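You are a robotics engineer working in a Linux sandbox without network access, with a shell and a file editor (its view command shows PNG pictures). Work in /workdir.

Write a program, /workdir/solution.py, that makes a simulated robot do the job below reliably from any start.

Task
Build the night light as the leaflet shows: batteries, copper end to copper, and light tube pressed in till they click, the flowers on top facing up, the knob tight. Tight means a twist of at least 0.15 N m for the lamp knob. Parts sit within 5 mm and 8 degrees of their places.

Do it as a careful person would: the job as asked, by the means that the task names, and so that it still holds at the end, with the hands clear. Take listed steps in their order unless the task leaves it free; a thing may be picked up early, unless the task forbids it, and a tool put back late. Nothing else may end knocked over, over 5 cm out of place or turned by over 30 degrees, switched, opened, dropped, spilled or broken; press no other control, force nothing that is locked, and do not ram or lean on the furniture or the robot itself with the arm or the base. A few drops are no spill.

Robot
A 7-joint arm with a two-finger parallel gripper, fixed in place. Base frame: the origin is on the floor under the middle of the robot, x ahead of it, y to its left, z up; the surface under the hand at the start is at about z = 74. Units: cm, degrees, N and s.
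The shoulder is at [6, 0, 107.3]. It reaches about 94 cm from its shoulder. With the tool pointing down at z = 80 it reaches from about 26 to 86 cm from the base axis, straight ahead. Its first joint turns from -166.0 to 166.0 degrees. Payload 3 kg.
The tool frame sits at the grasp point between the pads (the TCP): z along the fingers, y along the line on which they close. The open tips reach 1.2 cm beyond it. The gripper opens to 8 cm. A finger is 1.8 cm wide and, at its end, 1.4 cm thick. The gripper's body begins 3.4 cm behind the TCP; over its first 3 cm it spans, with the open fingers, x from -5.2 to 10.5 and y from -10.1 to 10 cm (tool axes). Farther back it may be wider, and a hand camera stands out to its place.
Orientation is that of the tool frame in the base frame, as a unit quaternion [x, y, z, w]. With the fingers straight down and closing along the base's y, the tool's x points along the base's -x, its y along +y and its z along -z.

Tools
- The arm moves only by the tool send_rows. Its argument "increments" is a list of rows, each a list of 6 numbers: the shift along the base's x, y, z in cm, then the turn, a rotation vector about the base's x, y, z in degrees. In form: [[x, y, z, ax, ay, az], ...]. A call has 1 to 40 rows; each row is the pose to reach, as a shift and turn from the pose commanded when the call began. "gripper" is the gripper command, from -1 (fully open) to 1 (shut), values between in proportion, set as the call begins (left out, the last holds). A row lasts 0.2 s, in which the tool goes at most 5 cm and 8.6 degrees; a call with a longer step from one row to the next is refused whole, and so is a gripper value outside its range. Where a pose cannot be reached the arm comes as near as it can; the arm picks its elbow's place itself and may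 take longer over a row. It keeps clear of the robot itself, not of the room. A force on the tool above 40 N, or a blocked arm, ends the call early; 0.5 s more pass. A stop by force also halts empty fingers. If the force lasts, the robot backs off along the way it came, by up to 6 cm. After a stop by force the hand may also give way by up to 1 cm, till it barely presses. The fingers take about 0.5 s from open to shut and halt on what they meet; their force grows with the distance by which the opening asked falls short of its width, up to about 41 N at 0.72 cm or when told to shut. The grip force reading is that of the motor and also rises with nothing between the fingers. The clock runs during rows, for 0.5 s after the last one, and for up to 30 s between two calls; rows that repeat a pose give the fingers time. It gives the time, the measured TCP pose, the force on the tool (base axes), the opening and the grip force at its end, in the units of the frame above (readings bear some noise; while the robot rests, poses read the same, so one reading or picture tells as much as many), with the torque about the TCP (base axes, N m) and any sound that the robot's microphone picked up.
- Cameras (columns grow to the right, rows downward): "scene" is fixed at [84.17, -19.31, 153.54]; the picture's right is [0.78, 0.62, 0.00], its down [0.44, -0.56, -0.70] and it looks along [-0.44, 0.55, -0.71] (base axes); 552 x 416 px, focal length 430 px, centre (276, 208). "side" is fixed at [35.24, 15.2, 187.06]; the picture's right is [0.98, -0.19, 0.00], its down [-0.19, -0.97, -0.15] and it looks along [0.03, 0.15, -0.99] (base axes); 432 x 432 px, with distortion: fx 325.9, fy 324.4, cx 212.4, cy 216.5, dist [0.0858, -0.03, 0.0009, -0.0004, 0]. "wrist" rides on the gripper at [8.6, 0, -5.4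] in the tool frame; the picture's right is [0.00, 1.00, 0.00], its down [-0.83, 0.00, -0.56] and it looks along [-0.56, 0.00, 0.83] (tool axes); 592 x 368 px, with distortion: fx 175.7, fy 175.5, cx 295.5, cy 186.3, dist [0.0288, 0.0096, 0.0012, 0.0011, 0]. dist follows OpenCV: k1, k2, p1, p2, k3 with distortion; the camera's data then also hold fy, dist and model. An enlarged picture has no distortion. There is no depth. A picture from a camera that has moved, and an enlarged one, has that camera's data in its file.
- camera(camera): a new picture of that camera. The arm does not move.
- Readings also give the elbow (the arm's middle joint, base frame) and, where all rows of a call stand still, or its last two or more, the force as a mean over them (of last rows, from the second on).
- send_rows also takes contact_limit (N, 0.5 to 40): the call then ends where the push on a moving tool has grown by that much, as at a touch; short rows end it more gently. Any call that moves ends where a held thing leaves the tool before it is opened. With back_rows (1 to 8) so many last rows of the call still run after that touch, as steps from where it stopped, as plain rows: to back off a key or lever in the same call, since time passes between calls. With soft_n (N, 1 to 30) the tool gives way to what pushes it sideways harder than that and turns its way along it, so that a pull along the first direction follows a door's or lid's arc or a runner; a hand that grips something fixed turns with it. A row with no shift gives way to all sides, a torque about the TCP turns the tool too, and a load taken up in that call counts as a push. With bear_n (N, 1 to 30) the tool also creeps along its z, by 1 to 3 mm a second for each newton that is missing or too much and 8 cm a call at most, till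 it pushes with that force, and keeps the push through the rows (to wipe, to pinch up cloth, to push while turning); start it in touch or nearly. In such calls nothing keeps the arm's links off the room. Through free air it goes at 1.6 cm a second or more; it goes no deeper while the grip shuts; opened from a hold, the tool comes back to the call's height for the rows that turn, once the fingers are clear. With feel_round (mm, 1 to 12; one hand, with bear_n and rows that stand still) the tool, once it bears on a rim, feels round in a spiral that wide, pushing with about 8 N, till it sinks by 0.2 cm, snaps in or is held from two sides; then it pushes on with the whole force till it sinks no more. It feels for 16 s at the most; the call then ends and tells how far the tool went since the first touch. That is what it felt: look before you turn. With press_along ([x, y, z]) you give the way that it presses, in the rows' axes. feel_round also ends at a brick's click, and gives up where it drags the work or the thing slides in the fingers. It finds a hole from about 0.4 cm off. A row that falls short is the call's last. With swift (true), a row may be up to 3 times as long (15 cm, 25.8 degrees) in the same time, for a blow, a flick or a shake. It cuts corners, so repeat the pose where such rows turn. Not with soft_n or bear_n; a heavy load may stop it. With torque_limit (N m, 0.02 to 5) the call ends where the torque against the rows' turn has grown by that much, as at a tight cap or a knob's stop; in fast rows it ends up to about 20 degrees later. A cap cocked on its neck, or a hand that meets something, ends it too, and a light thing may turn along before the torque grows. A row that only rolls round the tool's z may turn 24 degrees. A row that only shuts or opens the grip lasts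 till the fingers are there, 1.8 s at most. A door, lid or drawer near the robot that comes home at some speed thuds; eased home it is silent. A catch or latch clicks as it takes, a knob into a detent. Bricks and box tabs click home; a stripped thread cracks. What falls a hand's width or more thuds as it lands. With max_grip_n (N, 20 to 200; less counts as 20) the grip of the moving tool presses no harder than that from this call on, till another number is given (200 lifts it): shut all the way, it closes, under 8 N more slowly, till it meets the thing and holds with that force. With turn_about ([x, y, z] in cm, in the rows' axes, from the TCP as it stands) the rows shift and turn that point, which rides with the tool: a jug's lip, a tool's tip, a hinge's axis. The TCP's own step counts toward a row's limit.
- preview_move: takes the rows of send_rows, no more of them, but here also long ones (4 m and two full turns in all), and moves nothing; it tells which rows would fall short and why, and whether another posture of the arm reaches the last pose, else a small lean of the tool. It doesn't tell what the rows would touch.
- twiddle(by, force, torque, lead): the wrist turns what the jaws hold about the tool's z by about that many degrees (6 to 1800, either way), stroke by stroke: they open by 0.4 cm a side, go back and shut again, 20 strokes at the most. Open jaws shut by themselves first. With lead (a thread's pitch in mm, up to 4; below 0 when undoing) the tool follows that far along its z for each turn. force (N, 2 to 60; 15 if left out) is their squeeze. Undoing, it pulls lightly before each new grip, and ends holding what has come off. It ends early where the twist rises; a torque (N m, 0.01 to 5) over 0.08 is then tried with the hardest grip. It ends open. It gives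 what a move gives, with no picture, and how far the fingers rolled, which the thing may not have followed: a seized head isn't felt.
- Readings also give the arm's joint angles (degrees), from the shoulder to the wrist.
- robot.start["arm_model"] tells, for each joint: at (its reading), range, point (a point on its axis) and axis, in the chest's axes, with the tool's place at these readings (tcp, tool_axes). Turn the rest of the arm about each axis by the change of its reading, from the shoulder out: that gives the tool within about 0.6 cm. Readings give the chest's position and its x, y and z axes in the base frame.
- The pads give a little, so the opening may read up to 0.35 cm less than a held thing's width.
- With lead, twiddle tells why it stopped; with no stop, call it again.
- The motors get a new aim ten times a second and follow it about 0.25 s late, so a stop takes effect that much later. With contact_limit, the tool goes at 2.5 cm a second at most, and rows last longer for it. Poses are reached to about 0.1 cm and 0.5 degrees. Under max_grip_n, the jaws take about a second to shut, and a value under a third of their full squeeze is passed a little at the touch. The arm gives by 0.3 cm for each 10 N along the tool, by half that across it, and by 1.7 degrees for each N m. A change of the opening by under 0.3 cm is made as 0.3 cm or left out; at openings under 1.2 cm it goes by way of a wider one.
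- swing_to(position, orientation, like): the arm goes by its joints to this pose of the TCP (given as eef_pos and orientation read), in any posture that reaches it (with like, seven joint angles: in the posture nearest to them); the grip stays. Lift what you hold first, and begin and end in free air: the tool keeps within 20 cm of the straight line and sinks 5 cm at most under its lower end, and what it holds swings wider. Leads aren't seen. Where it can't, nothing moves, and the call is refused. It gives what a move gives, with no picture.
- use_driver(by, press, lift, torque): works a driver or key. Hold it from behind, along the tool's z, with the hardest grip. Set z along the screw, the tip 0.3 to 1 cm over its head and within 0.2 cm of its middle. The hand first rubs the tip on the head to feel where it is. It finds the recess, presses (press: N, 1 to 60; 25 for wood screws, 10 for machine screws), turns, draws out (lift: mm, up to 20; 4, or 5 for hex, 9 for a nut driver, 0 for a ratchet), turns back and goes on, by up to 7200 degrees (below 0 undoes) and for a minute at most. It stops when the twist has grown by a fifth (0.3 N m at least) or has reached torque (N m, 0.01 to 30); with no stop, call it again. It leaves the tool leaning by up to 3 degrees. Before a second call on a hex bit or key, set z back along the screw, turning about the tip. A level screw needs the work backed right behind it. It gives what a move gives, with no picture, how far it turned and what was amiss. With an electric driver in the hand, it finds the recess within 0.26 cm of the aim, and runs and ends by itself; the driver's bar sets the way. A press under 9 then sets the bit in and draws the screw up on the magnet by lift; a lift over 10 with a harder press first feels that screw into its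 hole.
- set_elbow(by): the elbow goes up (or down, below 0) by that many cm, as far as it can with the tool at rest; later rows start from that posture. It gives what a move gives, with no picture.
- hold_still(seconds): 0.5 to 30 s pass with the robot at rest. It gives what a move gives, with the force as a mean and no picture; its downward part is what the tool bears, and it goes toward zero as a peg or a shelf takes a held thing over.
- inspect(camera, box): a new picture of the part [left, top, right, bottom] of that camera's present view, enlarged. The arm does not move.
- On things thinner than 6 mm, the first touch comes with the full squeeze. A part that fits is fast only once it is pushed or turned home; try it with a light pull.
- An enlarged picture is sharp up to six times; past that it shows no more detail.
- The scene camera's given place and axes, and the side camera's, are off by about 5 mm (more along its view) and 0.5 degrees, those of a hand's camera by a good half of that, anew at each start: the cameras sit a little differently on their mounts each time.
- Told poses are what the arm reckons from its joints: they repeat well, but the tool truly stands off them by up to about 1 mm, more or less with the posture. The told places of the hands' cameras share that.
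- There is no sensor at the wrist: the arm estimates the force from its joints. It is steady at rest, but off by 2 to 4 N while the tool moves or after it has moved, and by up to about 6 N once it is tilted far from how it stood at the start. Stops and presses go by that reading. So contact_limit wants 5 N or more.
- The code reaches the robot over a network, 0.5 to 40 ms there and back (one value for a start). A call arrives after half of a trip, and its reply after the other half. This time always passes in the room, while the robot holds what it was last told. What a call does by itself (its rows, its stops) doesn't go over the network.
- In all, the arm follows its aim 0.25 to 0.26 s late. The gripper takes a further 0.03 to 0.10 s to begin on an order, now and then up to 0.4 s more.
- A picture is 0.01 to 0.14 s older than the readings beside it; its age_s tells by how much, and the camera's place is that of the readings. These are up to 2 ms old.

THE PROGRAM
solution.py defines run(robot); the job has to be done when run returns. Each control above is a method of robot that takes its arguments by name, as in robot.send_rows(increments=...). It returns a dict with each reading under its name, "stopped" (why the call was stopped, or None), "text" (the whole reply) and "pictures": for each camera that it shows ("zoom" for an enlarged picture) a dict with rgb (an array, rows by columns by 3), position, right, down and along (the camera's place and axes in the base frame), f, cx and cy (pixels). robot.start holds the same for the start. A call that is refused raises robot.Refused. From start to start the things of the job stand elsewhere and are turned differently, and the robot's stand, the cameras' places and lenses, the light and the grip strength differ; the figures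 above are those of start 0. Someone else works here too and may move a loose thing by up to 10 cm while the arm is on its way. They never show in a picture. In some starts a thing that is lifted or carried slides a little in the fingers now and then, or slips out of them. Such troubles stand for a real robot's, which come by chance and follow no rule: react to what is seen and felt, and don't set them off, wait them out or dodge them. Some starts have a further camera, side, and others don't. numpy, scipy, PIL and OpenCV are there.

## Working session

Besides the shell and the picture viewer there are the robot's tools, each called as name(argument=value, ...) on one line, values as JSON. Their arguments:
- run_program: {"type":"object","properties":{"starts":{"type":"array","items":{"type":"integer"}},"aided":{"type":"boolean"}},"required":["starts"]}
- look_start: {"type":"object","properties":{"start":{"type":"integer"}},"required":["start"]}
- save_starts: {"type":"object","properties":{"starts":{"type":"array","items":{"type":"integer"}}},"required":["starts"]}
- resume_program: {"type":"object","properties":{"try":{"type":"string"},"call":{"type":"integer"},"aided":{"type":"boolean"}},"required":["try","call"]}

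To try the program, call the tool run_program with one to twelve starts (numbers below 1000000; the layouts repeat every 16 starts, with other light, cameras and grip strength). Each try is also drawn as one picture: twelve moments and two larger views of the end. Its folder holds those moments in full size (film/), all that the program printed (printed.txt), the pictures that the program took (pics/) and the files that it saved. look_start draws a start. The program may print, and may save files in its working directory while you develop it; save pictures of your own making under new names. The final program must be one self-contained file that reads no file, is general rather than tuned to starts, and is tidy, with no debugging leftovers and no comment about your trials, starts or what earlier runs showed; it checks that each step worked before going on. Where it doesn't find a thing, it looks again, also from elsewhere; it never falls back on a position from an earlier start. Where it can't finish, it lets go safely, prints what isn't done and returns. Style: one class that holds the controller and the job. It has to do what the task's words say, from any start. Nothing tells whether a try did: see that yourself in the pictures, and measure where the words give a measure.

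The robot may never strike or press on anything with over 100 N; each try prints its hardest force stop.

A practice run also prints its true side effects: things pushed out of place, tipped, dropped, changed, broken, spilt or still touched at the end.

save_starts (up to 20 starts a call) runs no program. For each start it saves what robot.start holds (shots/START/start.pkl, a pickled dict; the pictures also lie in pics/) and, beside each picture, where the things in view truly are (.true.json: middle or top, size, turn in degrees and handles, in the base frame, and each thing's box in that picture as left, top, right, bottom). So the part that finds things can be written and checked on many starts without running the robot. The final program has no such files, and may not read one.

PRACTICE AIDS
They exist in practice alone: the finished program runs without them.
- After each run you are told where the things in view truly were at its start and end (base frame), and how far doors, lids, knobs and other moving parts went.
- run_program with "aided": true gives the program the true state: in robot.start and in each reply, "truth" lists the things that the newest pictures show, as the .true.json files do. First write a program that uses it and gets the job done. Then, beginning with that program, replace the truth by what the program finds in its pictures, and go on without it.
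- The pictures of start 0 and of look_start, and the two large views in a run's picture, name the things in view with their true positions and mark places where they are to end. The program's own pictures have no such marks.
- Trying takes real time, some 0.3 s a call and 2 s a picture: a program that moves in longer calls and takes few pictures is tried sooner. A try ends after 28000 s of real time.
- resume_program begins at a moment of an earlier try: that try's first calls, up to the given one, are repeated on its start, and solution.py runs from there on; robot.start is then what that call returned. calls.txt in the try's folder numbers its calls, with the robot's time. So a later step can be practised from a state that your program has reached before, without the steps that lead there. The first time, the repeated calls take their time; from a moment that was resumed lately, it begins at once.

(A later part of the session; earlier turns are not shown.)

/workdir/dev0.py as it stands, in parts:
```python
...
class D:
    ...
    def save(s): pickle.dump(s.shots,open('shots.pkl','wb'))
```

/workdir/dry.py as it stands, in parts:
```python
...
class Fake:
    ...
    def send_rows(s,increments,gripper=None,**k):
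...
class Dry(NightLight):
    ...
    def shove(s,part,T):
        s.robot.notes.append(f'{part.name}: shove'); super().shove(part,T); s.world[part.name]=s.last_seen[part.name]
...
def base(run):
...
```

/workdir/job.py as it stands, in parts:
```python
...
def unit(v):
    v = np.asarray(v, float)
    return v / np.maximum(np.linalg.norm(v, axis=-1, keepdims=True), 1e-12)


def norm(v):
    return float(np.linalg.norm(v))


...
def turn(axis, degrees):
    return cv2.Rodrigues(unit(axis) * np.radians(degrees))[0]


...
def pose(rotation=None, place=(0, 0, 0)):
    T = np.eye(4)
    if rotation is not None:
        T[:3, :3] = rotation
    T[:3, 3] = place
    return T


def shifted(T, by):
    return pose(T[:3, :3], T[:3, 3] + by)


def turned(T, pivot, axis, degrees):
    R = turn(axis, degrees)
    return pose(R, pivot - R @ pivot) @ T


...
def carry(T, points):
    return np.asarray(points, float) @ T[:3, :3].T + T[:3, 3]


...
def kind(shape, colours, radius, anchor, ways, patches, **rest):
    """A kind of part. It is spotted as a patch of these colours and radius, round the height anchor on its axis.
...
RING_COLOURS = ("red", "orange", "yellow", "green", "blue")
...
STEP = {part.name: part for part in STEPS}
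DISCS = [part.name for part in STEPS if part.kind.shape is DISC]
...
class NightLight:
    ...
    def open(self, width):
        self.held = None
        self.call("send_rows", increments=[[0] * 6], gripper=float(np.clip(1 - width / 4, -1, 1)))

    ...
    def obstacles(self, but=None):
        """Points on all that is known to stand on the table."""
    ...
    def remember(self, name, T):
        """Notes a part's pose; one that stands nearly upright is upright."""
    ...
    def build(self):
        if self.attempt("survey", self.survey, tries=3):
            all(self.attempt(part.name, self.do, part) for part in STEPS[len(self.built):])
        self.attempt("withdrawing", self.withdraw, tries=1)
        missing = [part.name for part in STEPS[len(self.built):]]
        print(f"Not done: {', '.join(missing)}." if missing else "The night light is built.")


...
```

View /workdir/a.png

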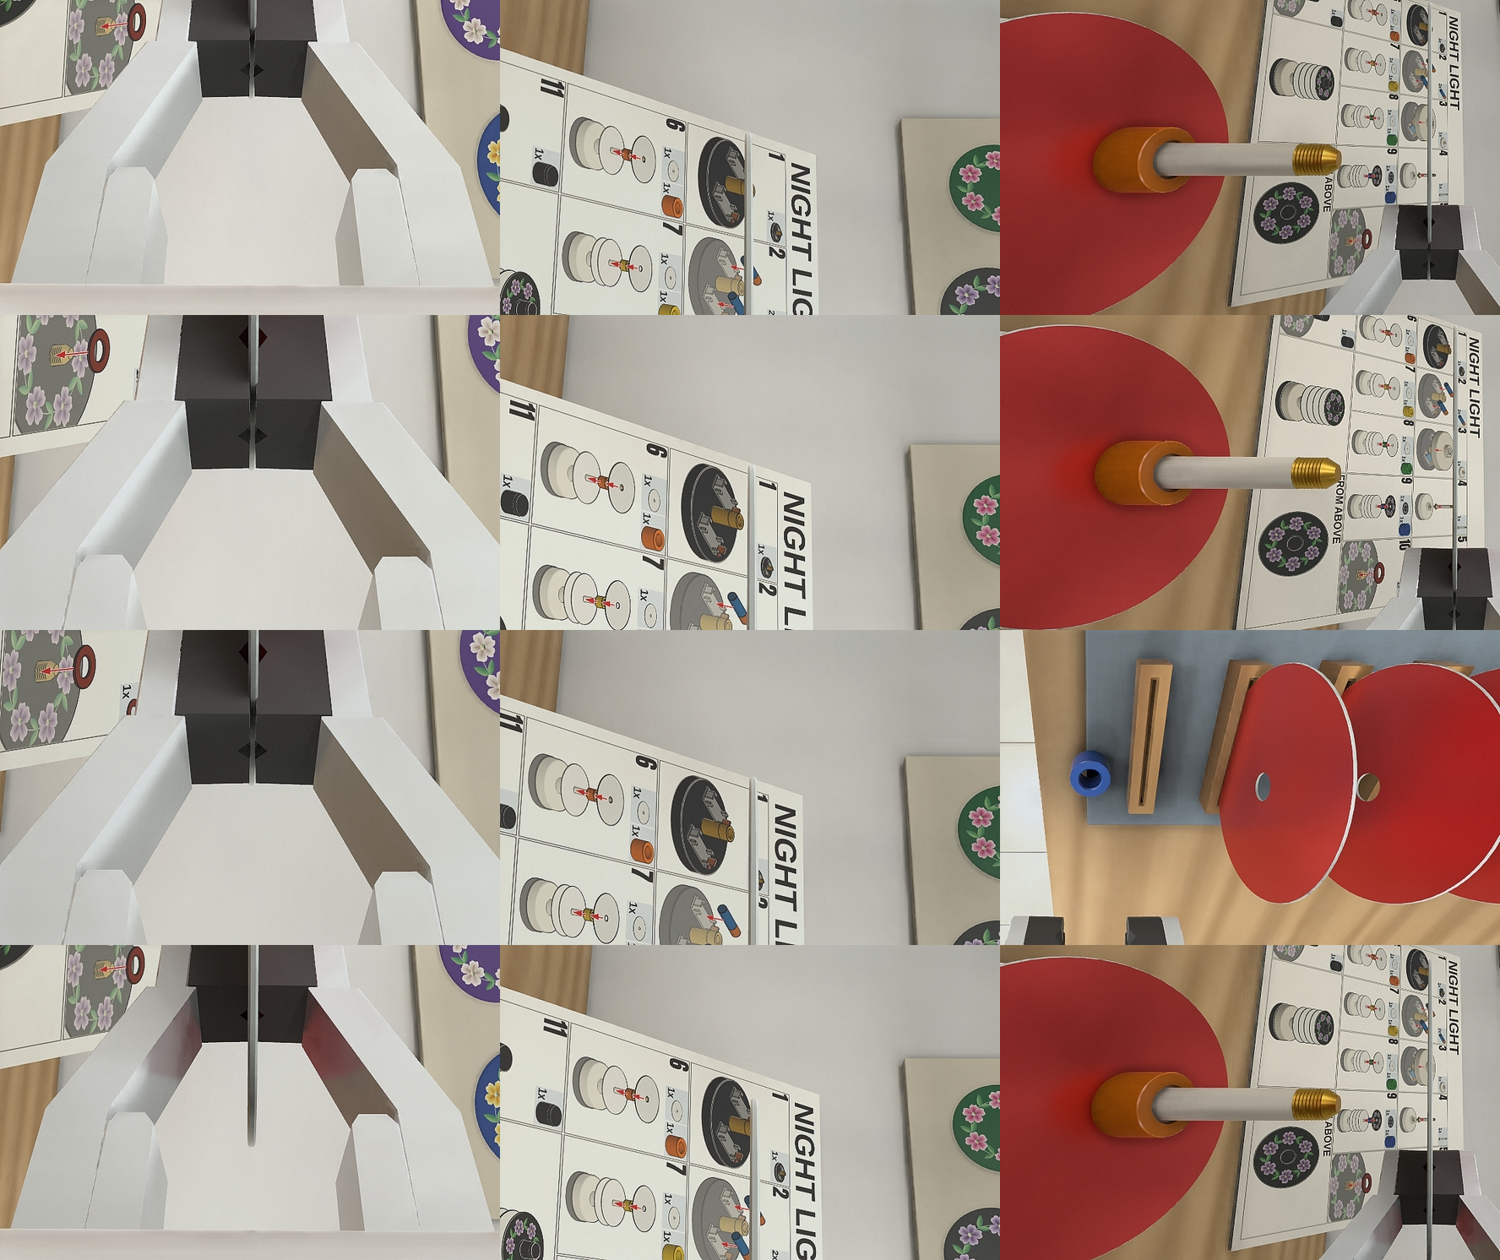

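```bash
cd /workdir && cat dry.py | head -150; cat synth.py | head -70; tail -5 dry0.txt
```

```text
"""offline: the whole job on a kinematic stand-in; world = belief (+ noise, + moved parts)"""
from off import *
import time,re,io,contextlib
class Refused(Exception): pass
class Fake:
    Refused=Refused
    def __init__(s,job): s.j=job; s.r=dict(job.reading); s.notes=[]; s.n=0
    def set(s,T,q,**k):
        s.n+=1
        s.r=dict(s.r,eef_pos=T[:3,3]-s.j.bias,orientation=Rotation.from_matrix(T[:3,:3]).as_quat(),force=[0,0,0],stopped=None,heard='',**{'joint angles':q},**k); return s.r
    def check(s,T,q,what):
        j=s.j; name=j.target if not j.held else None
        pts=j.obstacles(name); near=within(pts,T[:3,3],32)
        g=min(box_gap(near,T,hand_boxes(s.r['width'])[8:]),arm_gap(pts,j.arm,q)) if len(near) else 5
        if j.held and j.held.kind.shape is DISC and abs((T@j.in_hand)[2,2])<.9 and T[2,3]>92: g=min(g,part_gap(pts,T@j.in_hand,DISC))
        if g<0.05: s.notes.append(f'{j.now}: {what} gap {g:.1f}')
    def send_rows(s,increments,gripper=None,**k):
        j=s.j; T0=j.tool; q=j.joints; w=s.r['width']
        if gripper is not None:
            w=4*(1-gripper)
            if gripper==1:
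                for n,P in list(j.loose.items())+([(STEPS[len(j.built)].name,j.seat)] if j.seat is not None and 'batt' not in j.now else []):
                    kd=STEP[n].kind
                    if n==j.target and norm(carry(P,kd.grip*Z)-T0[:3,3])<grip_depth(kd)+2.6: w=span(kd,squared(kd,inv(T0)@P))
            s.r=dict(s.r,width=w)
        rows=np.array(increments,float)
        for x in rows[::-1][::max(1,len(rows)//3)][::-1]:
            T=pose(cv2.Rodrigues(np.radians(x[3:]))[0]@T0[:3,:3],T0[:3,3]+x[:3])
            if np.abs(x).max()>0:
                q2=joints_for(j.arm,T,q)
                if q2 is None: s.notes.append(f'{j.now}: {sys._getframe(3).f_code.co_name} no IK')
                else: q=q2; s.check(T,q,sys._getframe(3).f_code.co_name)
        return s.set(T,q)
    def swing_to(s,position,orientation,like):
        q=np.array(like); return s.set(arm_at(s.j.arm,q)[0],q)
class Dry(NightLight):
    def look(s,*a,**k): return None
    def noisy(s,T,e): return shifted(T,s.rng.normal(0,e,3)*(1,1,.5))
    def close_in(s,part): s.target=part.name; return super().close_in(part)
    def remeasure(s,name,afresh):
        T=s.loose.pop(name)
        if name in s.moves and afresh and s.target==name:
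            s.moves.remove(name); T=s.world[name]; sh=STEP[name].kind.shape; pts=s.obstacles()
            for _ in range(200):
                U=pose(turn(Z,s.rng.uniform(0,360))@T[:3,:3],T[:3,3]+turn(Z,s.rng.uniform(0,360))@(s.rng.uniform(4,10),0,0))
                if cdist(carry(U,sh.skin)[:,:2],pts[:,:2]).min()>1.0 and norm((U[:3,3]-s.arm.points[0])[:2])<86: s.world[name]=U; break
        if s.world.get(name) is None or (apart(T,s.world[name])[0]>3 and name=='red ring' and s.held): s.world[name]=T
        if apart(T,s.world[name])[0]>6: return False
        s.remember(name,s.noisy(s.world[name],.05)); return True
    def search(s,name):
        if not any(True for _ in s.visit(s.viewpoints(s.last_seen[name][:3,3],34))): s.robot.notes.append(f'{name}: no viewpoint')
        s.remember(name,s.noisy(s.world[name],.12))
    def shove(s,part,T):
        s.robot.notes.append(f'{part.name}: shove'); super().shove(part,T); s.world[part.name]=s.last_seen[part.name]
    def set_down(s):
        name=s.held.name; s.robot.notes.append(f'{name}: aside'); super().set_down(); s.world[name]=s.loose[name]
    def measure_held(s): return 0.0
    def measure_lamp(s): s.lamp=s.noisy(s.lamp0,.03); return True
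    def seated(s,part,above=0): return shifted(s.seat,above*Z)
    def press(s,floor,most): s.clicked=True
    def screw_knob(s): s.held=None
    def free_places(s,radius):
        job.share=lambda v,p,c:np.ones(len(p)); return super().free_places(radius)
    def bring(s,part):
        try: return super().bring(part)
        except RuntimeError as e: s.robot.notes.append(f'{part.name}: {e}'); raise
    def do(s,part):
        s.now=part.name; t=time.process_time(); super().do(part); t=time.process_time()-t
        if t>25: s.robot.notes.append(f'{part.name}: {t:.0f}s')
    def survey(s): pass
def base(run):
    f=f'dry/{run}.pkl'
    try: return pickle.load(open(f,'rb'))
    except Exception: pass
    import t12,off
    n0=t12.first_state(run); s=state(run,n0); v=view(run,t12.cams(run,n0)[3],s)
    s.leaflet=find_leaflet(v,s.lamp[:3,3],s.bearing(s.lamp))[0]
    truth=[t for n,r in replies(run).items() if n<=n0 for t in r[2].get('truth',[])]; world={}
    from dev import NAMES
    for n,T in s.loose.items():
        sh=STEP[n].kind.shape; p=carry(T,(sh.low+sh.high)/2*Z); c=[np.array(t['centre']) for t in truth if NAMES.get(STEP[n].sort,STEP[n].sort) in t['name'] and norm(t['centre']-p)<1.6]
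        world[n]=shifted(T,c[-1]-p) if c else shifted(T,(75.8-T[2,3])*Z*(n=='knob' and T[2,3]>75.1))
    s.lamp[2,3]=74
    for p in STEPS:
        if p.name not in s.loose:
            c=[t for r in replies(run).values() for t in r[2].get('truth',[]) if p.name in t['name']]
            if c: world[p.name]=pose(None,c[0]['centre']); s.remember(p.name,world[p.name])
    if s.slots is None: s.slots=[s.homes[n] for n in DISCS]
    d={k:v for k,v in s.__dict__.items() if k!='robot'}; d['world']=world; off._R.clear(); pickle.dump(d,open(f,'wb')); return d
def dry(run,seed,moves=0):
    s=Dry.__new__(Dry); s.__dict__.update(base(run)); s.rng=np.random.default_rng(seed); s.cleared=[]; s.robot=Fake(s); s.lamp0=s.lamp; s.target=s.now=None
    if seed:
        for n in list(s.loose):
            if STEP[n].kind.shape is not DISC: s.loose[n]=s.last_seen[n]=s.noisy(s.world[n],.2)
    s.moves=list(s.rng.choice([p.name for p in STEPS if p.kind.slides or p.sort=='cover'],moves,replace=False))
    missing=[p.name for p in STEPS if p.name not in s.loose]
    if missing: return 'unsurveyed '+' '.join(missing)
    out=io.StringIO()
    with contextlib.redirect_stdout(out): s.build()
    lines=out.getvalue().strip().split('\n'); ok='is built' in lines[-1]
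    return ('ok ' if ok else 'FAIL ')+' | '.join(dict.fromkeys(lines[:-1]+s.robot.notes))
RUNS=[d[5:] for d in sorted(glob.glob('runs/029_start*')+glob.glob('runs/032_start*')+['runs/025_start10','runs/025_start11','runs/024_start2','runs/024_start7','runs/023_start4'])]
if __name__=='__main__':
    seed,moves,k,m=map(int,sys.argv[1:5])
    for run in (sys.argv[5:] or RUNS[k::m]):
        t=time.time(); print(run,int(run.split('start')[1])%16,dry(run,seed+(seed>0)*int(run.split('start')[1])*100,moves),f'{time.time()-t:.0f}s',flush=True)
"""offline: random layouts like the known ones; can every part be taken and placed?"""
from off import *
import time,lay
BASE=[('029_start32',39),('024_start2',46),('029_start35',41),('023_start4',42),('029_start38',42),('029_start41',47),('029_start33',40),('025_start11',39),('029_start44',44),('029_start45',41),('029_start46',45),('029_start47',40),('029_start37',40),('024_start7',39),('029_start40',42),('029_start42',60)]
def make(seed):
    rng=np.random.default_rng(seed); s=state(*BASE[seed%16]); s.misses=[]
    rack=pose(s.homes[DISCS[0]][:3,:3],(s.homes[DISCS[0]][:3,3]+s.homes[DISCS[3]][:3,3])/2); s.slots=[s.homes[n] for n in DISCS]
    for n in ['first battery','second battery','knob']+[f'{c} ring' for c in RING_COLOURS if c!='orange']: s.loose.pop(n,None)
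    left=unit((s.lamp-rack)[:3,3]@rack[:3,0]*rack[:3,0]); mid=(s.loose['tube'][:3,3]+s.loose['washer'][:3,3])/2
    for n in ['first battery','second battery','knob']+[f'{c} ring' for c in RING_COLOURS if c!='orange']:
        for _ in range(500):
            R=turn(Z,rng.uniform(0,360))
            if 'ring' in n: p=rack[:3,3]+left*(rng.uniform(6,17) if rng.random()<.75 else rng.uniform(-8,6))+rack[:3,2]*rng.uniform(-17,17); z=75.7
            else: p=mid+turn(Z,rng.uniform(0,360))@(rng.uniform(0,13),0,0); z=75.5 if 'batt' in n else 75.8; R=R@turn(X,90) if 'batt' in n else R
            T=pose(R,[*p[:2],z]); sk=carry(T,STEP[n].kind.shape.skin)
            if cdist(sk[:,:2],s.obstacles()[:,:2]).min()>1.3 and norm((p-s.arm.points[0])[:2])<88: s.remember(n,T); break
    return s
def trial(s):
    out=[]
    for k,part in enumerate(STEPS):
        if part.name in s.loose:
            t0=time.time(); T=s.loose[part.name]; G=s.plan_grasp(part,T); note=''
            if G is None and 'ring' in part.name:
                waiting=[n for n in DISCS if n in s.loose]
                for n,slot in zip(waiting,s.slots): s.loose[n]=slot
                G=s.plan_grasp(part,T); note='(room made)'
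            if G is None: out.append(f'{part.name}: FAIL')
            else:
                ih=squared(part.kind,inv(G.tool)@T); s.loose.pop(part.name); p=s.plan_placing(part,ih,berth_in_lamp(part,s.lamp,s.built))
                if p is None or G.room<.3 or note: out.append(f'{part.name}{note}: room {G.room:.2f} cost {G.cost:.1f} {"" if p else "aside"}')
            s.loose.pop(part.name,None)
        s.built.append(inv(s.lamp)@berth_in_lamp(part,s.lamp,s.built).seats[0])
    return out
if __name__=='__main__':
    for seed in range(int(sys.argv[1]),int(sys.argv[2])):
        t0=time.time(); print(seed,' | '.join(trial(make(seed))),f'{time.time()-t0:.0f}s',flush=True)
029_start40 8 ok mirror disc 1: let_go gap -0.1 108s
029_start42 10 ok tube: 76s 161s
029_start45 13 ok first battery: it cannot be placed as it is held | first battery: aside 117s
029_start47 15 ok  64s
032_start49 1 unsurveyed first battery 1s
```

```bash
cd /workdir && ls dry/ && python3 - <<'E'
s=open('dry.py').read()
s=s.replace("def shove(s,part,T):","def shove(s,part):").replace("super().shove(part,T)","super().shove(part)")
open('dry.py','w').write(s)
E
cat > dry2.py <<'E'
"""offline: dry runs on made-up layouts: groups shifted/turned, small parts strewn anew"""
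from dry import *
def make(run,seed):
    s=Dry.__new__(Dry); s.__dict__.update(base(run)); rng=s.rng=np.random.default_rng(seed); s.cleared=[]; s.robot=Fake(s); s.target=s.now=None; s.moves=[]
    if any(n not in s.loose for n in ['tube','washer','cover']+DISCS): return None
    o=s.arm.points[0]*(1,1,0)
    def wobble(p,d,a): return shifted(turned(np.eye(4),p,Z,rng.uniform(-a,a)),np.r_[rng.uniform(-d,d,2),0])
    def apply(M,names):
        for n in names:
            s.loose[n]=s.last_seen[n]=M@s.loose[n]
            if n in s.homes: s.homes[n]=M@s.homes[n]
            if n in s.holders: s.holders[n]=carry(M,s.holders[n])
    small=['first battery','second battery','knob']+[f'{c} ring' for c in RING_COLOURS]
    for n in small: s.loose.pop(n,None)
    for _ in range(50):
        M=wobble(s.loose[DISCS[2]][:3,3],3,5)
        if norm((carry(M,s.loose[DISCS[4]][:3,3])-o)[:2])<85: break
    apply(M,DISCS); s.slots=[s.homes[n] for n in DISCS]
    for _ in range(50):
        M=wobble(s.loose['tube'][:3,3],3,5)
        if norm((carry(M,s.loose['cover'][:3,3])-o)[:2])<87: break
    apply(M,['tube','washer','cover'])
    M=wobble(s.lamp[:3,3],3,0); s.lamp=M@s.lamp@pose(turn(Z,rng.uniform(0,360))); s.leaflet=M@s.leaflet; s.lamp0=s.lamp
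    rack=s.slots[2]; left=unit((s.lamp-rack)[:3,3]@rack[:3,0]*rack[:3,0]); mid=(s.loose['tube'][:3,3]+s.loose['washer'][:3,3])/2
    for n in small:
        for _ in range(500):
            R=turn(Z,rng.uniform(0,360))
            if n=='orange ring': p=rack[:3,3]+left*rng.uniform(16,26)+rack[:3,2]*rng.uniform(-14,14); z=74.9
            elif 'ring' in n: p=rack[:3,3]+left*(rng.uniform(6,17) if rng.random()<.8 else rng.uniform(-8,6))+rack[:3,2]*rng.uniform(-19,17); z=75.7
            else: p=mid+turn(Z,rng.uniform(0,360))@(rng.uniform(0,14),0,0); z=75.5 if 'batt' in n else 75.8; R=R@turn(X,90) if 'batt' in n else R
            T=pose(R,[*p[:2],z]); sk=carry(T,STEP[n].kind.shape.skin)
            if cdist(sk[:,:2],s.obstacles()[:,:2]).min()>1.3 and norm((p-o)[:2])<87: s.remember(n,T); break
    s.world=dict(s.loose); return s
def go(s):
    out=io.StringIO()
    with contextlib.redirect_stdout(out): s.build()
    lines=out.getvalue().strip().split('\n'); ok='is built' in lines[-1]
    return ('ok ' if ok else 'FAIL ')+' | '.join(dict.fromkeys(lines[:-1]+s.robot.notes))
import os
BASES=[f[:-4] for f in sorted(os.listdir('dry'))]
if __name__=='__main__':
    for seed in range(*map(int,sys.argv[1:4])):
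        t=time.time(); run=BASES[seed%len(BASES)]; s=make(run,seed)
        if s: print(seed,run,go(s),f'{time.time()-t:.0f}s',flush=True)
E
export OMP_NUM_THREADS=1; (timeout 3000 python3 dry2.py 0 64 2 > d2a.txt 2>&1 &); (timeout 3000 python3 dry2.py 1 64 2 > d2b.txt 2>&1 &); sleep 400; cat d2a.txt d2b.txt
```

```text
023_start4.pkl
024_start2.pkl
024_start7.pkl
025_start10.pkl
025_start11.pkl
029_start32.pkl
029_start33.pkl
029_start35.pkl
029_start37.pkl
029_start38.pkl
029_start40.pkl
029_start41.pkl
029_start42.pkl
029_start44.pkl
029_start45.pkl
029_start46.pkl
029_start47.pkl
032_start48.pkl
032_start49.pkl
032_start50.pkl
032_start51.pkl
032_start52.pkl
032_start55.pkl
032_start56.pkl
032_start61.pkl
0 023_start4 ok first battery: it cannot be placed as it is held | first battery: aside 99s
2 024_start7 ok red ring: 38s 110s
4 025_start11 ok  87s
6 029_start33 ok  75s
1 024_start2 ok  61s
3 025_start10 ok  78s
5 029_start32 ok yellow ring: the fingers did not close on it as they should | mirror disc 3: aside | mirror disc 4: aside | flower disc: aside 189s
```

```bash
cd /workdir && cat src/c_vision.py | head -5 >/dev/null; sed -n '/^# ---.*seeing\|^# ---.*pictures\|^# ---.*vision/,$p' job.py | head -0; sleep 570; cat d2a.txt d2b.txt | sort -n | cut -c1-250
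```

```text
0 023_start4 ok first battery: it cannot be placed as it is held | first battery: aside 99s
1 024_start2 ok  61s
2 024_start7 ok red ring: 38s 110s
3 025_start10 ok  78s
4 025_start11 ok  87s
5 029_start32 ok yellow ring: the fingers did not close on it as they should | mirror disc 3: aside | mirror disc 4: aside | flower disc: aside 189s
6 029_start33 ok  75s
7 029_start35 ok first battery: 32s 98s
8 029_start37 ok  94s
9 029_start38 ok  69s
10 029_start40 ok red ring: 37s 118s
11 029_start41 ok second battery: it cannot be placed as it is held | yellow ring: the fingers did not close on it as they should | blue ring: the fingers did not close on it as they should | second battery: aside | mirror disc 3: aside | mirror disc
12 029_start42 ok second battery: 35s 93s
13 029_start44 ok first battery: it cannot be placed as it is held | first battery: aside 78s
14 029_start45 ok  41s
15 029_start46 ok red ring: 52s 134s
16 029_start47 ok  36s
18 032_start49 ok  69s
20 032_start51 ok  89s
22 032_start55 ok  59s
```

```bash
cd /workdir && cat src/c_vision.py
```

```text
# ---------------------------------------------------------------- pictures

def make_view(picture, fix, gain):
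    """A picture with its camera; fix corrects the camera's told pose, gain its colour cast."""
    told = pose(np.column_stack([picture["right"], picture["down"], picture["along"]]), picture["position"])
    rgb = cv2.GaussianBlur(np.asarray(picture["rgb"], np.float32) / 255, (0, 0), 0.8)
    rgb = np.clip(rgb * np.float32(gain), 0, 1)
    return SimpleNamespace(
        rgb=rgb, lab=cv2.cvtColor(rgb, cv2.COLOR_RGB2Lab),
        pose=told @ fix, told=told, screens=[], size=np.array(rgb.shape[1::-1]),
        f=np.array([picture["f"], picture.get("fy", picture["f"])]),
        centre=np.array([picture["cx"], picture["cy"]]) - 0.5,
        dist=np.asarray(picture.get("dist", np.zeros(5)), float))


def project(view, points):
    q = (np.asarray(points, float) - view.pose[:3, 3]) @ view.pose[:3, :3]
    xy = np.clip(q[..., :2] / np.maximum(q[..., 2:], 1e-3), -5, 5)
    if view.dist.any():
        k1, k2, p1, p2, k3 = view.dist
        x, y = xy[..., 0], xy[..., 1]
        r2 = x * x + y * y
        g = 1 + r2 * (k1 + r2 * (k2 + r2 * k3))
        xy = np.stack([x * g + 2 * p1 * x * y + p2 * (r2 + 2 * x * x),
                       y * g + p1 * (r2 + 2 * y * y) + 2 * p2 * x * y], axis=-1)
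    return xy * view.f + view.centre


def rays(view, pixels):
    xy = (np.asarray(pixels, float).reshape(-1, 2) - view.centre) / view.f
    if view.dist.any():
        xy = cv2.undistortPoints(xy[:, None], np.eye(3), view.dist)[:, 0]
    return unit(np.c_[xy, np.ones(len(xy))] @ view.pose[:3, :3].T)


def at_height(view, pixel, z):
    eye, ray = view.pose[:3, 3], rays(view, pixel)[0]
    return eye + ray * (z - eye[2]) / min(ray[2], -1e-3)


def pixels_per_cm(view, point):
    return view.f[0] / max((point - view.pose[:3, 3]) @ view.pose[:3, 2], 1.0)


def sample(image, pixels):
    p = np.asarray(pixels, np.float32)
    return cv2.remap(image, p[..., 0], p[..., 1], cv2.INTER_LINEAR, borderMode=cv2.BORDER_REPLICATE)


def in_sight(view, points):
    """Which points lie in the picture and aren't behind one of its screens (the hand, the leaflet)."""
    uv = project(view, points)
    seen = np.all((uv > 3) & (uv < view.size - 4), axis=-1)
    for T, boxes in view.screens:
        eye = carry(inv(T), view.pose[:3, 3])
        way = carry(inv(T), points) - eye + 1e-9
        for low, high in boxes:
            a, b = (low - eye) / way, (high - eye) / way
            enter, leave = np.minimum(a, b).max(-1), np.maximum(a, b).min(-1)
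            seen &= ~((enter < leave) & (enter < 0.995) & (leave > 0))
    return seen


def colour_gain(picture):
    """The gains that make the pale things in a picture (floor, wall, paper, fingers) grey."""
    rgb, gain = np.asarray(picture["rgb"], float)[::3, ::3].reshape(-1, 3) + 1, np.ones(3)
    for most in (0.28, 0.16, 0.1):
        top, least = (rgb * gain).max(1), (rgb * gain).min(1)
        pale = rgb[(top - least < most * top) & (top > 90) & (rgb.max(1) < 250)]
        if len(pale) > 200:
            gain = np.median(pale.mean(1, keepdims=True) / pale, axis=0)
    return gain


# hue from, hue to, saturation from, saturation to, value from, value to
COLOURS = {
    "red": (-22, 15, 0.2, 1, 0.12, 1), "orange": (15, 37, 0.54, 1, 0.2, 1), "yellow": (42, 72, 0.25, 1, 0.25, 1),
    "green": (90, 165, 0.2, 1, 0.1, 1), "blue": (214, 250, 0.33, 1, 0.1, 1), "azure": (192, 219, 0.38, 1, 0.15, 1),
    "copper": (10, 34, 0.45, 1, 0.2, 1), "brass": (35, 58, 0.5, 1, 0.15, 1), "wood": (20, 42, 0.2, 0.6, 0.2, 1),
    "black": (0, 360, 0, 0.4, 0, 0.4), "grey": (0, 360, 0, 0.2, 0.38, 1), "white": (0, 360, 0, 0.15, 0.5, 1),
    "violet": (255, 325, 0.12, 1, 0.25, 1)}


def coloured(view, pixels, colours):
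    """1 where the picture has one of the colours at these pixels (rows by columns by 2)."""
    h, s, v = np.moveaxis(cv2.cvtColor(sample(view.rgb, pixels), cv2.COLOR_RGB2HSV), -1, 0)
    mask = np.zeros(h.shape, bool)
    for h0, h1, s0, s1, v0, v1 in (COLOURS[colour] for colour in colours.split()):
        mask |= ((h - h0) % 360 <= h1 - h0) & (s >= s0) & (s <= s1) & (v >= v0) & (v <= v1)
    return mask.astype(np.float32)


def share(view, points, colours):
    """The share of the points in sight that have one of the colours, for each row of points."""
    rows = points.reshape(-1, *points.shape[-2:])
    seen = in_sight(view, rows)
    shares = (coloured(view, project(view, rows), colours) * seen).sum(1) / np.maximum(seen.sum(1), 0.3 * seen.shape[1])
    return shares.reshape(points.shape[:-2])


def spots(view, middle, half, colours, radius):
    """Places on the level of middle, best first, where a patch has the colours and its surround hasn't."""
    cell = max(half / 120, radius / 7)
    a = np.arange(-half, half, cell)
    grid = middle + np.stack([*np.meshgrid(a, a), np.zeros((len(a), len(a)))], axis=-1)
    mask = coloured(view, project(view, grid), colours) * in_sight(view, grid)
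    a = cell * np.arange(-int((1.5 * radius + 2) / cell), int((1.5 * radius + 2) / cell) + 1)
    r = np.hypot(*np.meshgrid(a, a))
    core, rim = (r <= radius).astype(np.float32), ((r > 1.25 * radius + 0.9) & (r <= a[-1])).astype(np.float32)
    worth = cv2.filter2D(mask, -1, core / core.sum() - 1.3 * rim / rim.sum(), borderType=cv2.BORDER_CONSTANT)
    found = []
    while len(found) < 5 and worth.max() > 0.22:
        peak = grid[np.unravel_index(worth.argmax(), worth.shape)]
        near = np.linalg.norm(grid - peak, axis=-1) < 2 * radius + 0.5
        found.append(grid[near & (worth > 0.85 * worth.max())].mean(0))
        worth[near] = 0
    return found


# ---------------------------------------------------------------- fitting outlines

def outline(shape, T, view):
    """Points and tangents, in the solid's frame, of the edges that it shows to the camera."""
    eye = carry(inv(T), view.pose[:3, 3])
    gap = max(0.13, shape.radius / 16)
    points, tangents = [], []
    for i, (r, h) in enumerate(shape.rh):
        if r > 0:
            out = circle(1, 0, int(np.clip(6.3 * r / gap, 30, 100)))
            before, after = (nr * (out @ eye - r) + nh * (eye[2] - h) > 0 for nr, nh in shape.normals[[i - 1, i]])
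            out = out[(before != after) | (before & shape.lined[i])]
            points.append(out * r + h * Z)
            tangents.append(np.cross(Z, out))
        (nr, nh), (r2, h2) = shape.normals[i], shape.rh[(i + 1) % len(shape.rh)]
        cosine = (nr * r - nh * (eye[2] - h)) / (nr * np.hypot(*eye[:2]) + 1e-9)
        if nr > 0.1 and abs(cosine) < 1 and h2 - h > 0.3:
            count = int(np.clip((h2 - h) / gap, 3, 40))
            s = (np.arange(count)[:, None] + 0.5) / count
            for a in np.arctan2(eye[1], eye[0]) + np.arccos(cosine) * np.array([-1, 1]):
                out = np.array([np.cos(a), np.sin(a), 0])
                start, end = out * r + h * Z, out * r2 + h2 * Z
                points.append(start + s * (end - start))
                tangents.append(np.tile(unit(end - start), (count, 1)))
    points, tangents = np.vstack(points), np.vstack(tangents)
    steps = np.geomspace(0.1, 2 * shape.radius + shape.high - shape.low, 24)
    walk = points[:, None] + steps[:, None] * unit(eye - points)[:, None]
    cells = np.stack([np.hypot(walk[..., 0], walk[..., 1]) * 50, (walk[..., 2] - shape.low) * 50 + 2], axis=-1)
    keep = ~sample(shape.section, cells).any(axis=1) & in_sight(view, carry(T, points))
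    return points[keep], tangents[keep]


def snap(view, points, tangents, reach):
    """The picture's edge across each expected edge point: its pixel, its normal and its clearness."""
    uv = project(view, points)
    along = unit(project(view, points + 0.01 * tangents) - uv)
    across = np.c_[-along[:, 1], along[:, 0]]
    steps = np.arange(-np.ceil(reach) - 2, np.ceil(reach) + 2.5)
    line = uv[:, None] + steps[:, None] * across[:, None]
    profile = sum(sample(view.lab, line + k * along[:, None]) for k in (-1.5, 0, 1.5)) / 3
    slope = np.linalg.norm(profile[:, 2:] - profile[:, :-2], axis=2)
    mid = slope[:, 1:-1]
    peak = (mid >= slope[:, :-2]) & (mid > slope[:, 2:])
    i, k = np.arange(len(uv)), (peak * mid / (mid + 8) * np.exp(-0.7 * (steps[2:-2] / reach) ** 2)).argmax(1)
    a, b, c = slope[i, k], slope[i, k + 1], slope[i, k + 2]
    offset = steps[k + 2] + np.clip(0.5 * (a - c) / np.minimum(a - 2 * b + c, -1e-6), -0.5, 0.5)
    return uv + offset[:, None] * across, across, peak[i, k] * b ** 2 / (b ** 2 + 9)


def fit(views, edges, start, spread, reach, rounds=8):
    """Moves a thing from the pose start till its edges lie on those of the views.

    edges(T, view) gives its edge points and tangents. spread is how far it may be off along and
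    about its own axes, reach how far (cm) its edges may be. Returns the pose and the share of its
    edges that were met.
    """
    x, spread = np.zeros(6), np.r_[spread[:3], np.radians(spread[3:])]
    for part in np.r_[np.linspace(0, 1, rounds - 1), 1]:
        T = nudged(start, x)
        trials = [nudged(start, x + 1e-3 * step) for step in np.diag(spread)]
        rows = []
        for view in views:
            points, tangents = edges(T, view)
            if len(points) < 8:
                continue
            world = carry(T, points)
            scale = pixels_per_cm(view, world.mean(0))
            close = max(1.5, 0.04 * scale)
            span = close * max(reach * scale / close, 1) ** (1 - part)
            found, across, clear = snap(view, world, tangents @ T[:3, :3].T, span)
            uv = project(view, world)
            slopes = [np.sum((project(view, carry(t, points)) - uv) * across, 1) * 1e3 for t in trials]
            rows.append(np.c_[np.column_stack(slopes) / span, np.sum((uv - found) * across, 1) / span, clear])
        if not rows:
            return start, 0.0
        rows = np.vstack(rows)
        J, miss, clear = rows[:, :6], rows[:, 6], rows[:, 7]
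        step = np.zeros(6)
        for width in (1.0, 0.6, 0.4, 0.4):
            weight = clear / (1 + ((miss + J @ step) / width) ** 2) ** 2
            step = -np.linalg.solve(J.T @ (weight[:, None] * J) + np.eye(6), J.T @ (weight * miss) + x / spread)
        x = x + step * spread
    return nudged(start, x), float(np.mean(clear * np.exp(-((miss + J @ step) / 0.8) ** 2)))


def best_fit(views, edges, starts, spread, reach):
    """The best of the fits from several starting poses."""
    rough = sorted((fit(views, edges, T, spread, reach, 6) for T in starts), key=lambda f: -f[1])
    return max((fit(views, edges, T, spread, reach / 2) for T, _ in rough[:3]), key=lambda f: f[1])


def edges_of(shape, offset=np.eye(4), segments=()):
    """The edge function of a solid that stands at offset in the fitted frame, and of further straight edges."""
    def edges(T, view):
        points, tangents = outline(shape, T @ offset, view)
        points, tangents = carry(offset, points), tangents @ offset[:3, :3].T
        if len(segments):
            more, along = lines(segments, 0.2)
            seen = in_sight(view, carry(T, more))
            points, tangents = np.vstack([points, more[seen]]), np.vstack([tangents, along[seen]])
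        return points, tangents
    return edges
```

```bash
cd /workdir && sed -n 1,175p src/d_find.py
```

```text
# ---------------------------------------------------------------- finding things

def camera_fix(view):
    """How the hand's camera truly sits, from a view of the open pads, and how well their edges were met."""
    edges = np.array(PAD_EDGES)
    model = lines(carry(inv(MOUNT), np.vstack([edges, edges * (1, -1, 1)])), 0.06)
    starts = [nudged(view.told, [*by, 0, 0, 0]) for by in lattice((-0.3, 0, 0.3), (-0.3, 0, 0.3), (-0.6, 0, 0.6))]
    T, score = best_fit([view], lambda T, view: model, starts, [0.3, 0.3, 0.4, 0.2, 0.2, 0.2], 0.25)
    return inv(T) @ view.told, score


def colour_match(view, kind, T):
    """How well the part's colours show where they should; a disc that is seen edge-on shows none."""
    facing = unit(view.pose[:3, 3] - T[:3, 3]) @ T[:3, 2]
    if kind.shape is DISC and abs(facing) < 0.2:
        return 1.0
    shares = [share(view, carry(T, points), kind.back if kind.back and facing < 0 else colours)
              for points, colours in kind.patches]
    return float(np.mean(np.minimum(1.0, np.array(shares) / 0.6)) ** 2)


def spill(view, kind, T):
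    """The share of the part's colour just outside its outline."""
    hull = cv2.convexHull(project(view, carry(T, kind.shape.skin)).astype(np.float32))[:, 0]
    around = np.vstack([hull + k * (np.roll(hull, 1, axis=0) - hull) for k in (0, 0.25, 0.5, 0.75)])
    around += unit(around - around.mean(0)) * 0.35 * pixels_per_cm(view, T[:3, 3])
    return float(coloured(view, around[None], kind.colours).mean())


def measure(views, kind, starts, slack=0.5):
    """The part's pose near one of the starting poses, and how sure that is (0 to 1)."""
    spread = [slack, slack, slack, kind.tilt, kind.tilt, kind.spin]
    edges = edges_of(kind.shape, segments=kind.segments)
    T, score = best_fit(views, edges, starts, spread, slack * (0.8 + kind.radius / 6))
    return T, score * max(colour_match(view, kind, T) for view in views)


def grounded(view, kind, T):
    """T, moved along the line of sight till the part rests on the table or on a mat, if it nearly does."""
    low, sight = carry(T, kind.shape.skin)[:, 2].min(), T[:3, 3] - view.pose[:3, 3]
    short = (MAT if low > (TABLE + MAT) / 2 else TABLE) - low
    return shifted(T, sight * short / sight[2]) if kind.slides and abs(short) < 0.4 else T


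def recognise(view, kind, spot):
    """The pose of a part of this kind whose colour shows at the spot, and how sure that is."""
    ways, found = [(R, level) for R, level in kind.ways if abs(level - spot[2]) < 3], []
    for tried in (4, 1) if len(ways) > 12 else (12,):
        starts = [pose(R, at_height(view, project(view, spot), level) - R @ kind.anchor) for R, level in ways]
        starts.sort(key=lambda T: -sum(share(view, carry(T, points), colours) for points, colours in kind.patches))
        T, sure = measure([view], kind, starts[:tried])
        found.append((T, sure * (1 - 0.6 * spill(view, kind, T))))
        spot = carry(T, kind.anchor)
        if not 0.15 < sure < PLAIN:
            break
    return max(found, key=lambda f: f[1])


def find_leaflet(view, foot, bearing):
    """The leaflet's board and how well its edges were met. It leans back behind the foot, with wood along its edges."""
    def edges(T, view):
        seen = in_sight(view, carry(T, border))
        return border[seen], along[seen]

    page = lattice(np.linspace(-20, 20, 9), (1, 6), (0,))
    around = np.vstack([lattice(np.linspace(-20, 20, 9), (-1.2,), (0,)), lattice((-22.2, 22.2), (1, 3, 5, 7), (0,))])
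    poses = np.array([pose(turn(Z, bearing - 90 + yaw), [*foot[:2], TABLE]) @ pose(None, (side, back, 0))
                      for yaw, side, back in product(range(-30, 31, 3), range(-24, 25, 2), np.arange(6.6, 30, 1.2))])
    on, beside = (points @ (poses[:, :3, :3] @ LEAFLET_LEAN).transpose(0, 2, 1) + poses[:, None, :3, 3]
                  for points in (page, around))
    rough = poses[(share(view, beside, "wood") * share(view, on, "grey black")).argmax()]
    corners = np.array([(-21, 20, 0), (-21, 0, 0), (21, 0, 0), (21, 20, 0)]) @ LEAFLET_LEAN.T
    border, along = lines(list(zip(corners, corners[1:])), 0.5)
    T, score = best_fit([view], edges, [rough], [1.5, 1.5, 0.01, 0.01, 0.01, 3], 1.5)
    return T @ pose(LEAFLET_LEAN), score


def rack_discs(rack):
    """The five discs' poses; the rack's frame lies amid the mirror discs, with z toward the front."""
    return [rack @ pose(None, (1.5 - k) * DISC_SPACING * Z) for k in range(5)]


def find_rack(view, middle):
    """The rack's frame, from the red that its four mirror discs show, and how well they cover it."""
    pixels = np.stack(np.meshgrid(*(np.arange(n) for n in view.size)), axis=-1)
    red = cv2.morphologyEx(coloured(view, pixels, "red").astype(np.uint8), cv2.MORPH_OPEN, np.ones((2, 2)))
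    labels, stats = cv2.connectedComponentsWithStats(cv2.dilate(red, np.ones((15, 15))))[1:3]
    if len(stats) < 2:
        return None, 0.0
    red = (red > 0) & (labels == 1 + stats[1:, cv2.CC_STAT_AREA].argmax())
    centre, tried = at_height(view, pixels[red].mean(0), DISC_LEVEL), []
    for bearing in heading(middle) + np.arange(-60, 61, 4):
        rack = frame(Z, -turn(Z, bearing)[:, 0], centre)
        for _ in range(4):
            drawn = np.zeros(red.shape, np.uint8)
            for disc in rack_discs(rack)[:4]:
                cv2.fillPoly(drawn, [np.round(project(view, carry(disc, circle(6, 0, 24)))).astype(np.int32)], 1)
            if drawn.any():
                tried.append((rack, float((red & (drawn > 0)).sum() / (red | (drawn > 0)).sum())))
                rack = shifted(rack, centre - at_height(view, pixels[drawn > 0].mean(0), DISC_LEVEL))
    return max(tried, key=lambda t: t[1], default=(None, 0.0))


def rack_edges(rack, view):
    """The upper rims of the five discs, in the rack's frame."""
    rim = circle(6, 0, 60)
    rim = rim[rim[:, 1] > -1]
    points = np.vstack([carry(disc, rim) for disc in rack_discs(np.eye(4))])
    seen = in_sight(view, carry(rack, points))
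    return points[seen], np.tile(np.cross(Z, rim / 6), (5, 1))[seen]


def leaning(T):
    """Poses near T of a disc that stands in its slot: rolled along it, and leaning either way."""
    across = unit(T[:3, 2] * (1, 1, 0))
    along, foot = np.cross(Z, across), T[:3, 3] - 6 * unit(Z - T[:3, 2] * T[2, 2])
    for roll, lean in product((-2.4, -1.2, 0, 1.2, 2.4), (-16, -8, 0, 8, 16)):
        up = turn(along, lean) @ Z
        yield frame(up, turn(along, lean) @ across, foot + roll * along + 6 * up)


def rim_tangent(centre, side):
    """Where the hand's camera sees a held disc's rim end, and the rim's outward normal there (tool frame)."""
    way = (centre - MOUNT[:3, 3]) * (1, 0, 1)
    out = turn(Y, side * (90 + np.degrees(np.arcsin(6 / norm(way))))) @ unit(way)
    return centre + 6 * out, out


def rim_overshoot(view, tool, end, out):
    """How far beyond end the thin line of an edge-on rim runs, or None.

    Before its end the line has two edges and nothing crosses it; at the end an edge crosses it, and its own stop.
    """
    def edges(axis, by, contrast):
        change = np.linalg.norm(np.roll(strip, by, axis) - np.roll(strip, -by, axis), axis=2) ** 3
        return change / (change + contrast ** 3)

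    def traced(image, rows, bends):
        return np.array([np.roll(image, (row, bend), (0, 1)) for row, bend in zip(rows, bends)])

    along, across = np.arange(-3.5, 2.4, 0.025), np.arange(-0.48, 0.48, 0.02)
    strip = sample(view.lab, project(view, carry(tool, end + along[:, None, None] * out + across[:, None] * Y)))
    left, right, crossing = np.roll(edges(1, 1, 6), 3, 1), np.roll(edges(1, 1, 6), -3, 1), edges(0, 2, 8)
    line = np.minimum(left, right) / 2 + (left + right) / 4
    eye, rows = carry(inv(tool), view.pose[:3, 3]), np.arange(3, 60)
    nearer = np.sqrt(12 * 0.025 * rows)
    bends = np.round(eye[1] * nearer / (norm(end - eye) - nearer) / 0.02).astype(int)
    before, after = traced(line, rows, bends), traced(line, range(-8, -2), [0] * 6)
    worth = (before.mean(0) + before[:7].mean(0)) / 2 * (1 - after.mean(0)) * crossing
    worth = (worth * (1 - 0.6 * traced(crossing, rows[2:], bends[2:]).max(0)))[50:-10, 19:30].max(1)
    best = (worth * (1 + 0.6 * np.exp(-(along[50:-10] / 0.3) ** 2))).argmax()
    return along[50 + best] if worth[best] > 0.15 else None
```

```bash
cd /workdir && sleep 575; cat d2a.txt d2b.txt | sort -n | awk '$1>16' | cut -c1-330
```

```text
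17 032_start48 ok  83s
18 032_start49 ok  69s
19 032_start50 ok green ring: the fingers did not close on it as they should | cover: 25s | yellow ring: 59s | mirror disc 4: aside | flower disc: aside | green ring: 41s 188s
20 032_start51 ok  89s
21 032_start52 ok green ring: 33s 99s
22 032_start55 ok  59s
23 032_start56 ok  77s
24 032_start61 ok yellow ring: 77s 134s
25 023_start4 ok tube: 29s | red ring: 71s 146s
26 024_start2 ok  58s
28 025_start10 ok blue ring: 30s 65s
30 029_start32 ok  44s
32 029_start35 ok  41s
34 029_start38 ok red ring: 56s | yellow ring: 63s 182s
```

```bash
cd /workdir && sleep 575; pgrep -f dry2.py | wc -l
```

```text
4
```

```bash
cd /workdir && sleep 500; pgrep -f dry2.py | wc -l; cat d2a.txt d2b.txt | sort -n | awk '$1>34' | cut -c1-330; cat d2a.txt d2b.txt | awk '{print $3}' | sort | uniq -c
```

```text
4
35 029_start40 ok  86s
36 029_start41 ok first battery: it cannot be placed as it is held | first battery: aside | second battery: 27s | yellow ring: 35s 170s
37 029_start42 ok  62s
38 029_start44 ok second battery: the fingers did not close on it as they should | second battery: it cannot be placed as it is held | cover: aside | second battery: aside | yellow ring: 71s 267s
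39 029_start45 ok  83s
40 029_start46 ok red ring: 39s 134s
41 029_start47 ok  61s
42 032_start48 ok  70s
43 032_start49 ok red ring: 42s 147s
44 032_start50 ok  90s
45 032_start51 ok  69s
46 032_start52 ok  84s
47 032_start55 ok  80s
48 032_start56 ok cover: 44s | red ring: 47s 169s
50 023_start4 ok  78s
     50 ok
```

```bash
cd /workdir && pkill -f dry2.py; tail -9 runs/045_start174/calls.txt; cat > solution.py <<'E'
import numpy as np
from scipy.spatial.transform import Rotation
def run(robot):
    def truth(tag):
        r=robot.camera(camera="scene")
        print(tag,[(t['name'],t['centre'],t['yaw']) for t in r.get('truth',[]) if 'knob' in t['name'] or 'foot' in t['name']])
    def yaw(r): 
        x=Rotation.from_quat(r['orientation']).as_matrix()[:,0]; return round(float(np.degrees(np.arctan2(x[1],x[0]))),2)
    print('stop of the last twiddle:',robot.start.get('stopped'),'| torque',robot.start.get('wrist_torque'))
    truth('before')
    robot.hold_still(seconds=5)
    r=robot.send_rows(increments=[[0]*6]*3,gripper=1.0,max_grip_n=200)
    rest=r['wrist_torque'][2]; print('shut',r['width'],yaw(r),rest)
    for k in range(10):
        r=robot.send_rows(increments=[[0,0,0,0,0,-0.6]]*2)
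        t=r['wrist_torque'][2]-rest; print('tightening way',yaw(r),round(t,3))
        if abs(t)>0.2: break
    truth('loaded')
    for k in range(16):
        r=robot.send_rows(increments=[[0,0,0,0,0,1.0 if k<10 else 3.0]]*2)
        print('undoing way',yaw(r),round(r['wrist_torque'][2]-rest,3))
    truth('undone')
E
```

```text
485 612.4 s send_rows
486 672.3 s twiddle
487 732.7 s twiddle
488 776.2 s twiddle
489 777.1 s send_rows
490 778.2 s send_rows
491 778.3 s inspect
492 779.3 s send_rows
493 782.2 s swing_to
```

resume_program(try="045_start174", call=488, aided=true)

```text
start 174: the program ran to its end; ended at 800 s after 23 calls; force stops 0; side effects: lamp knob is still touched; picture: runs/046_start174/film.png
truly, at the start (base frame, cm): lamp foot middle [66.2, -9.6, 76.7], turned 46.0 degrees; battery cover middle [60.5, 37.3, 76.6], turned -101.0 degrees; red ring middle [41.9, -30.0, 75.4], turned -21.0 degrees; mirror disc middle [46.4, -41.0, 81.2], turned -91.0 degrees; orange ring middle [78.6, -26.5, 74.9], turned 138.0 degrees; mirror disc middle [52.0, -41.1, 81.2], turned -91.0 degrees; yellow ring middle [47.5, -53.1, 74.9], turned -124.0 degrees; mirror disc middle [57.6, -41.3, 81.2], turned -91.0 degrees; green ring middle [51.4, -29.2, 75.7], turned -148.0 degrees; mirror disc middle [63.2, -41.4, 81.2], turned -91.0 degrees; blue ring middle [56.0, -24.4, 75.7], turned 96.0 degrees; violet flower disc middle [68.8, -41.5, 81.2], turned -91.0 degrees; fibre washer middle [52.5, 24.3, 75.9], turned -89.0 degrees; lamp battery middle [42.7, 30.5, 75.5], turned 79.0 degrees; lamp battery middle [63.1, 15.3, 75.5], turned 133.0 degrees; light tube middle [54.1, 13.8, 81.3], turned -89.0 degrees
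truly, at the end (base frame, cm): lamp foot middle [66.1, -9.6, 76.7], turned 46.0 degrees; battery cover middle [66.1, -9.6, 77.5], turned -134.0 degrees; red ring middle [66.1, -9.6, 80.7], turned -31.0 degrees; mirror disc middle [66.1, -9.6, 81.7], turned -46.0 degrees; orange ring middle [66.1, -9.6, 82.6], turned 114.0 degrees; mirror disc middle [66.1, -9.6, 83.6], turned -46.0 degrees; yellow ring middle [66.1, -9.6, 84.5], turned -100.0 degrees; mirror disc middle [66.1, -9.6, 85.5], turned -43.0 degrees; green ring middle [66.1, -9.6, 86.5], turned -146.0 degrees; mirror disc middle [66.1, -9.6, 87.4], turned -42.0 degrees; blue ring middle [66.1, -9.6, 88.4], turned 67.0 degrees; violet flower disc middle [66.1, -9.6, 89.3], turned 58.0 degrees; fibre washer middle [66.1, -9.6, 89.5], turned -128.0 degrees; lamp battery middle [68.4, -7.2, 76.6], turned 47.0 degrees; light tube middle [66.1, -9.6, 84.6], turned -103.0 degrees; lamp knob middle [66.1, -9.6, 90.6], turned -41.0 degrees
stop of the last twiddle: the twist at the wrist rose to the torque asked for | torque [-0.28, 0.05, 0.17]
before [('lamp foot', [66.1, -9.6, 76.7], 46.0)]
shut 2.64 -138.7 0.19
tightening way -138.95 0.14
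tightening way -139.47 0.26
loaded [('lamp foot', [66.1, -9.6, 76.7], 46.0)]
undoing way -139.32 -0.11
undoing way -138.49 -0.16
undoing way -137.26 -0.23
undoing way -136.63 -0.23
undoing way -135.3 -0.26
undoing way -134.53 -0.2
undoing way -133.55 -0.13
undoing way -132.52 -0.18
undoing way -131.65 -0.2
undoing way -130.27 -0.16
undoing way -127.34 -0.2
undoing way -124.27 -0.32
undoing way -121.14 -0.34
undoing way -118.22 -0.31
undoing way -115.23 -0.16
undoing way -111.98 -0.16
undone [('lamp foot', [66.1, -9.6, 76.7], 46.0)]
```

```bash
cd /workdir && cp final_v2.py solution.py && for s in 044_start156 045_start179; do cmp solution.py runs/$s/solution.py && echo "same as $s"; done; grep -n "^import\|^from\|open(\|print(\|^class \|^def run" solution.py | grep -v "self.open(\|def open("; grep -n -i "truth\|trial\|debug\|start [0-9]\|layout\|TODO" solution.py; python3 -m py_compile solution.py && echo compiles; python3 - <<'E'
from PIL import Image, ImageDraw
import glob
M=Image.new('RGB',(4*400,3*270))
for k,s in enumerate(range(168,180)):
    p=sorted(glob.glob(f'runs/045_start{s}/pics/*.png'))[-1]
    M.paste(Image.open(p).convert('RGB').resize((400,249)),((k%4)*400,(k//4)*270)); ImageDraw.Draw(M).text(((k%4)*400+5,(k//4)*270+253),str(s))
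M.save('a.png')
E
cat runs/04[45]_*/printed.txt | sort | uniq -c
```

```text
same as 044_start156
same as 045_start179
7:from contextlib import suppress
8:from itertools import chain, islice, product
9:from types import SimpleNamespace
11:import cv2
12:import numpy as np
13:from scipy.spatial.distance import cdist
14:from scipy.spatial.transform import Rotation
875:class NightLight:
1401:        def is_open(way):
1407:        ways = [way for way in np.vstack([circle(length, 0, 16) for length in (6, 9)]) if is_open(way)]
1786:                print(f"{name}: {trouble}")
1806:        print(f"Not done: {', '.join(missing)}." if missing else "The night light is built.")
1809:def run(robot):
448:        trials = [nudged(start, x + 1e-3 * step) for step in np.diag(spread)]
460:            slopes = [np.sum((project(view, carry(t, points)) - uv) * across, 1) * 1e3 for t in trials]
compiles
     24 The night light is built.
      1 blue ring: it cannot be placed as it is held
      1 blue ring: it slipped out of the fingers
      1 cover: it slipped out of the fingers
      4 first battery: it cannot be placed as it is held
      1 first battery: it does not go into its place
      1 mirror disc 2: it does not show clearly in the fingers
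```

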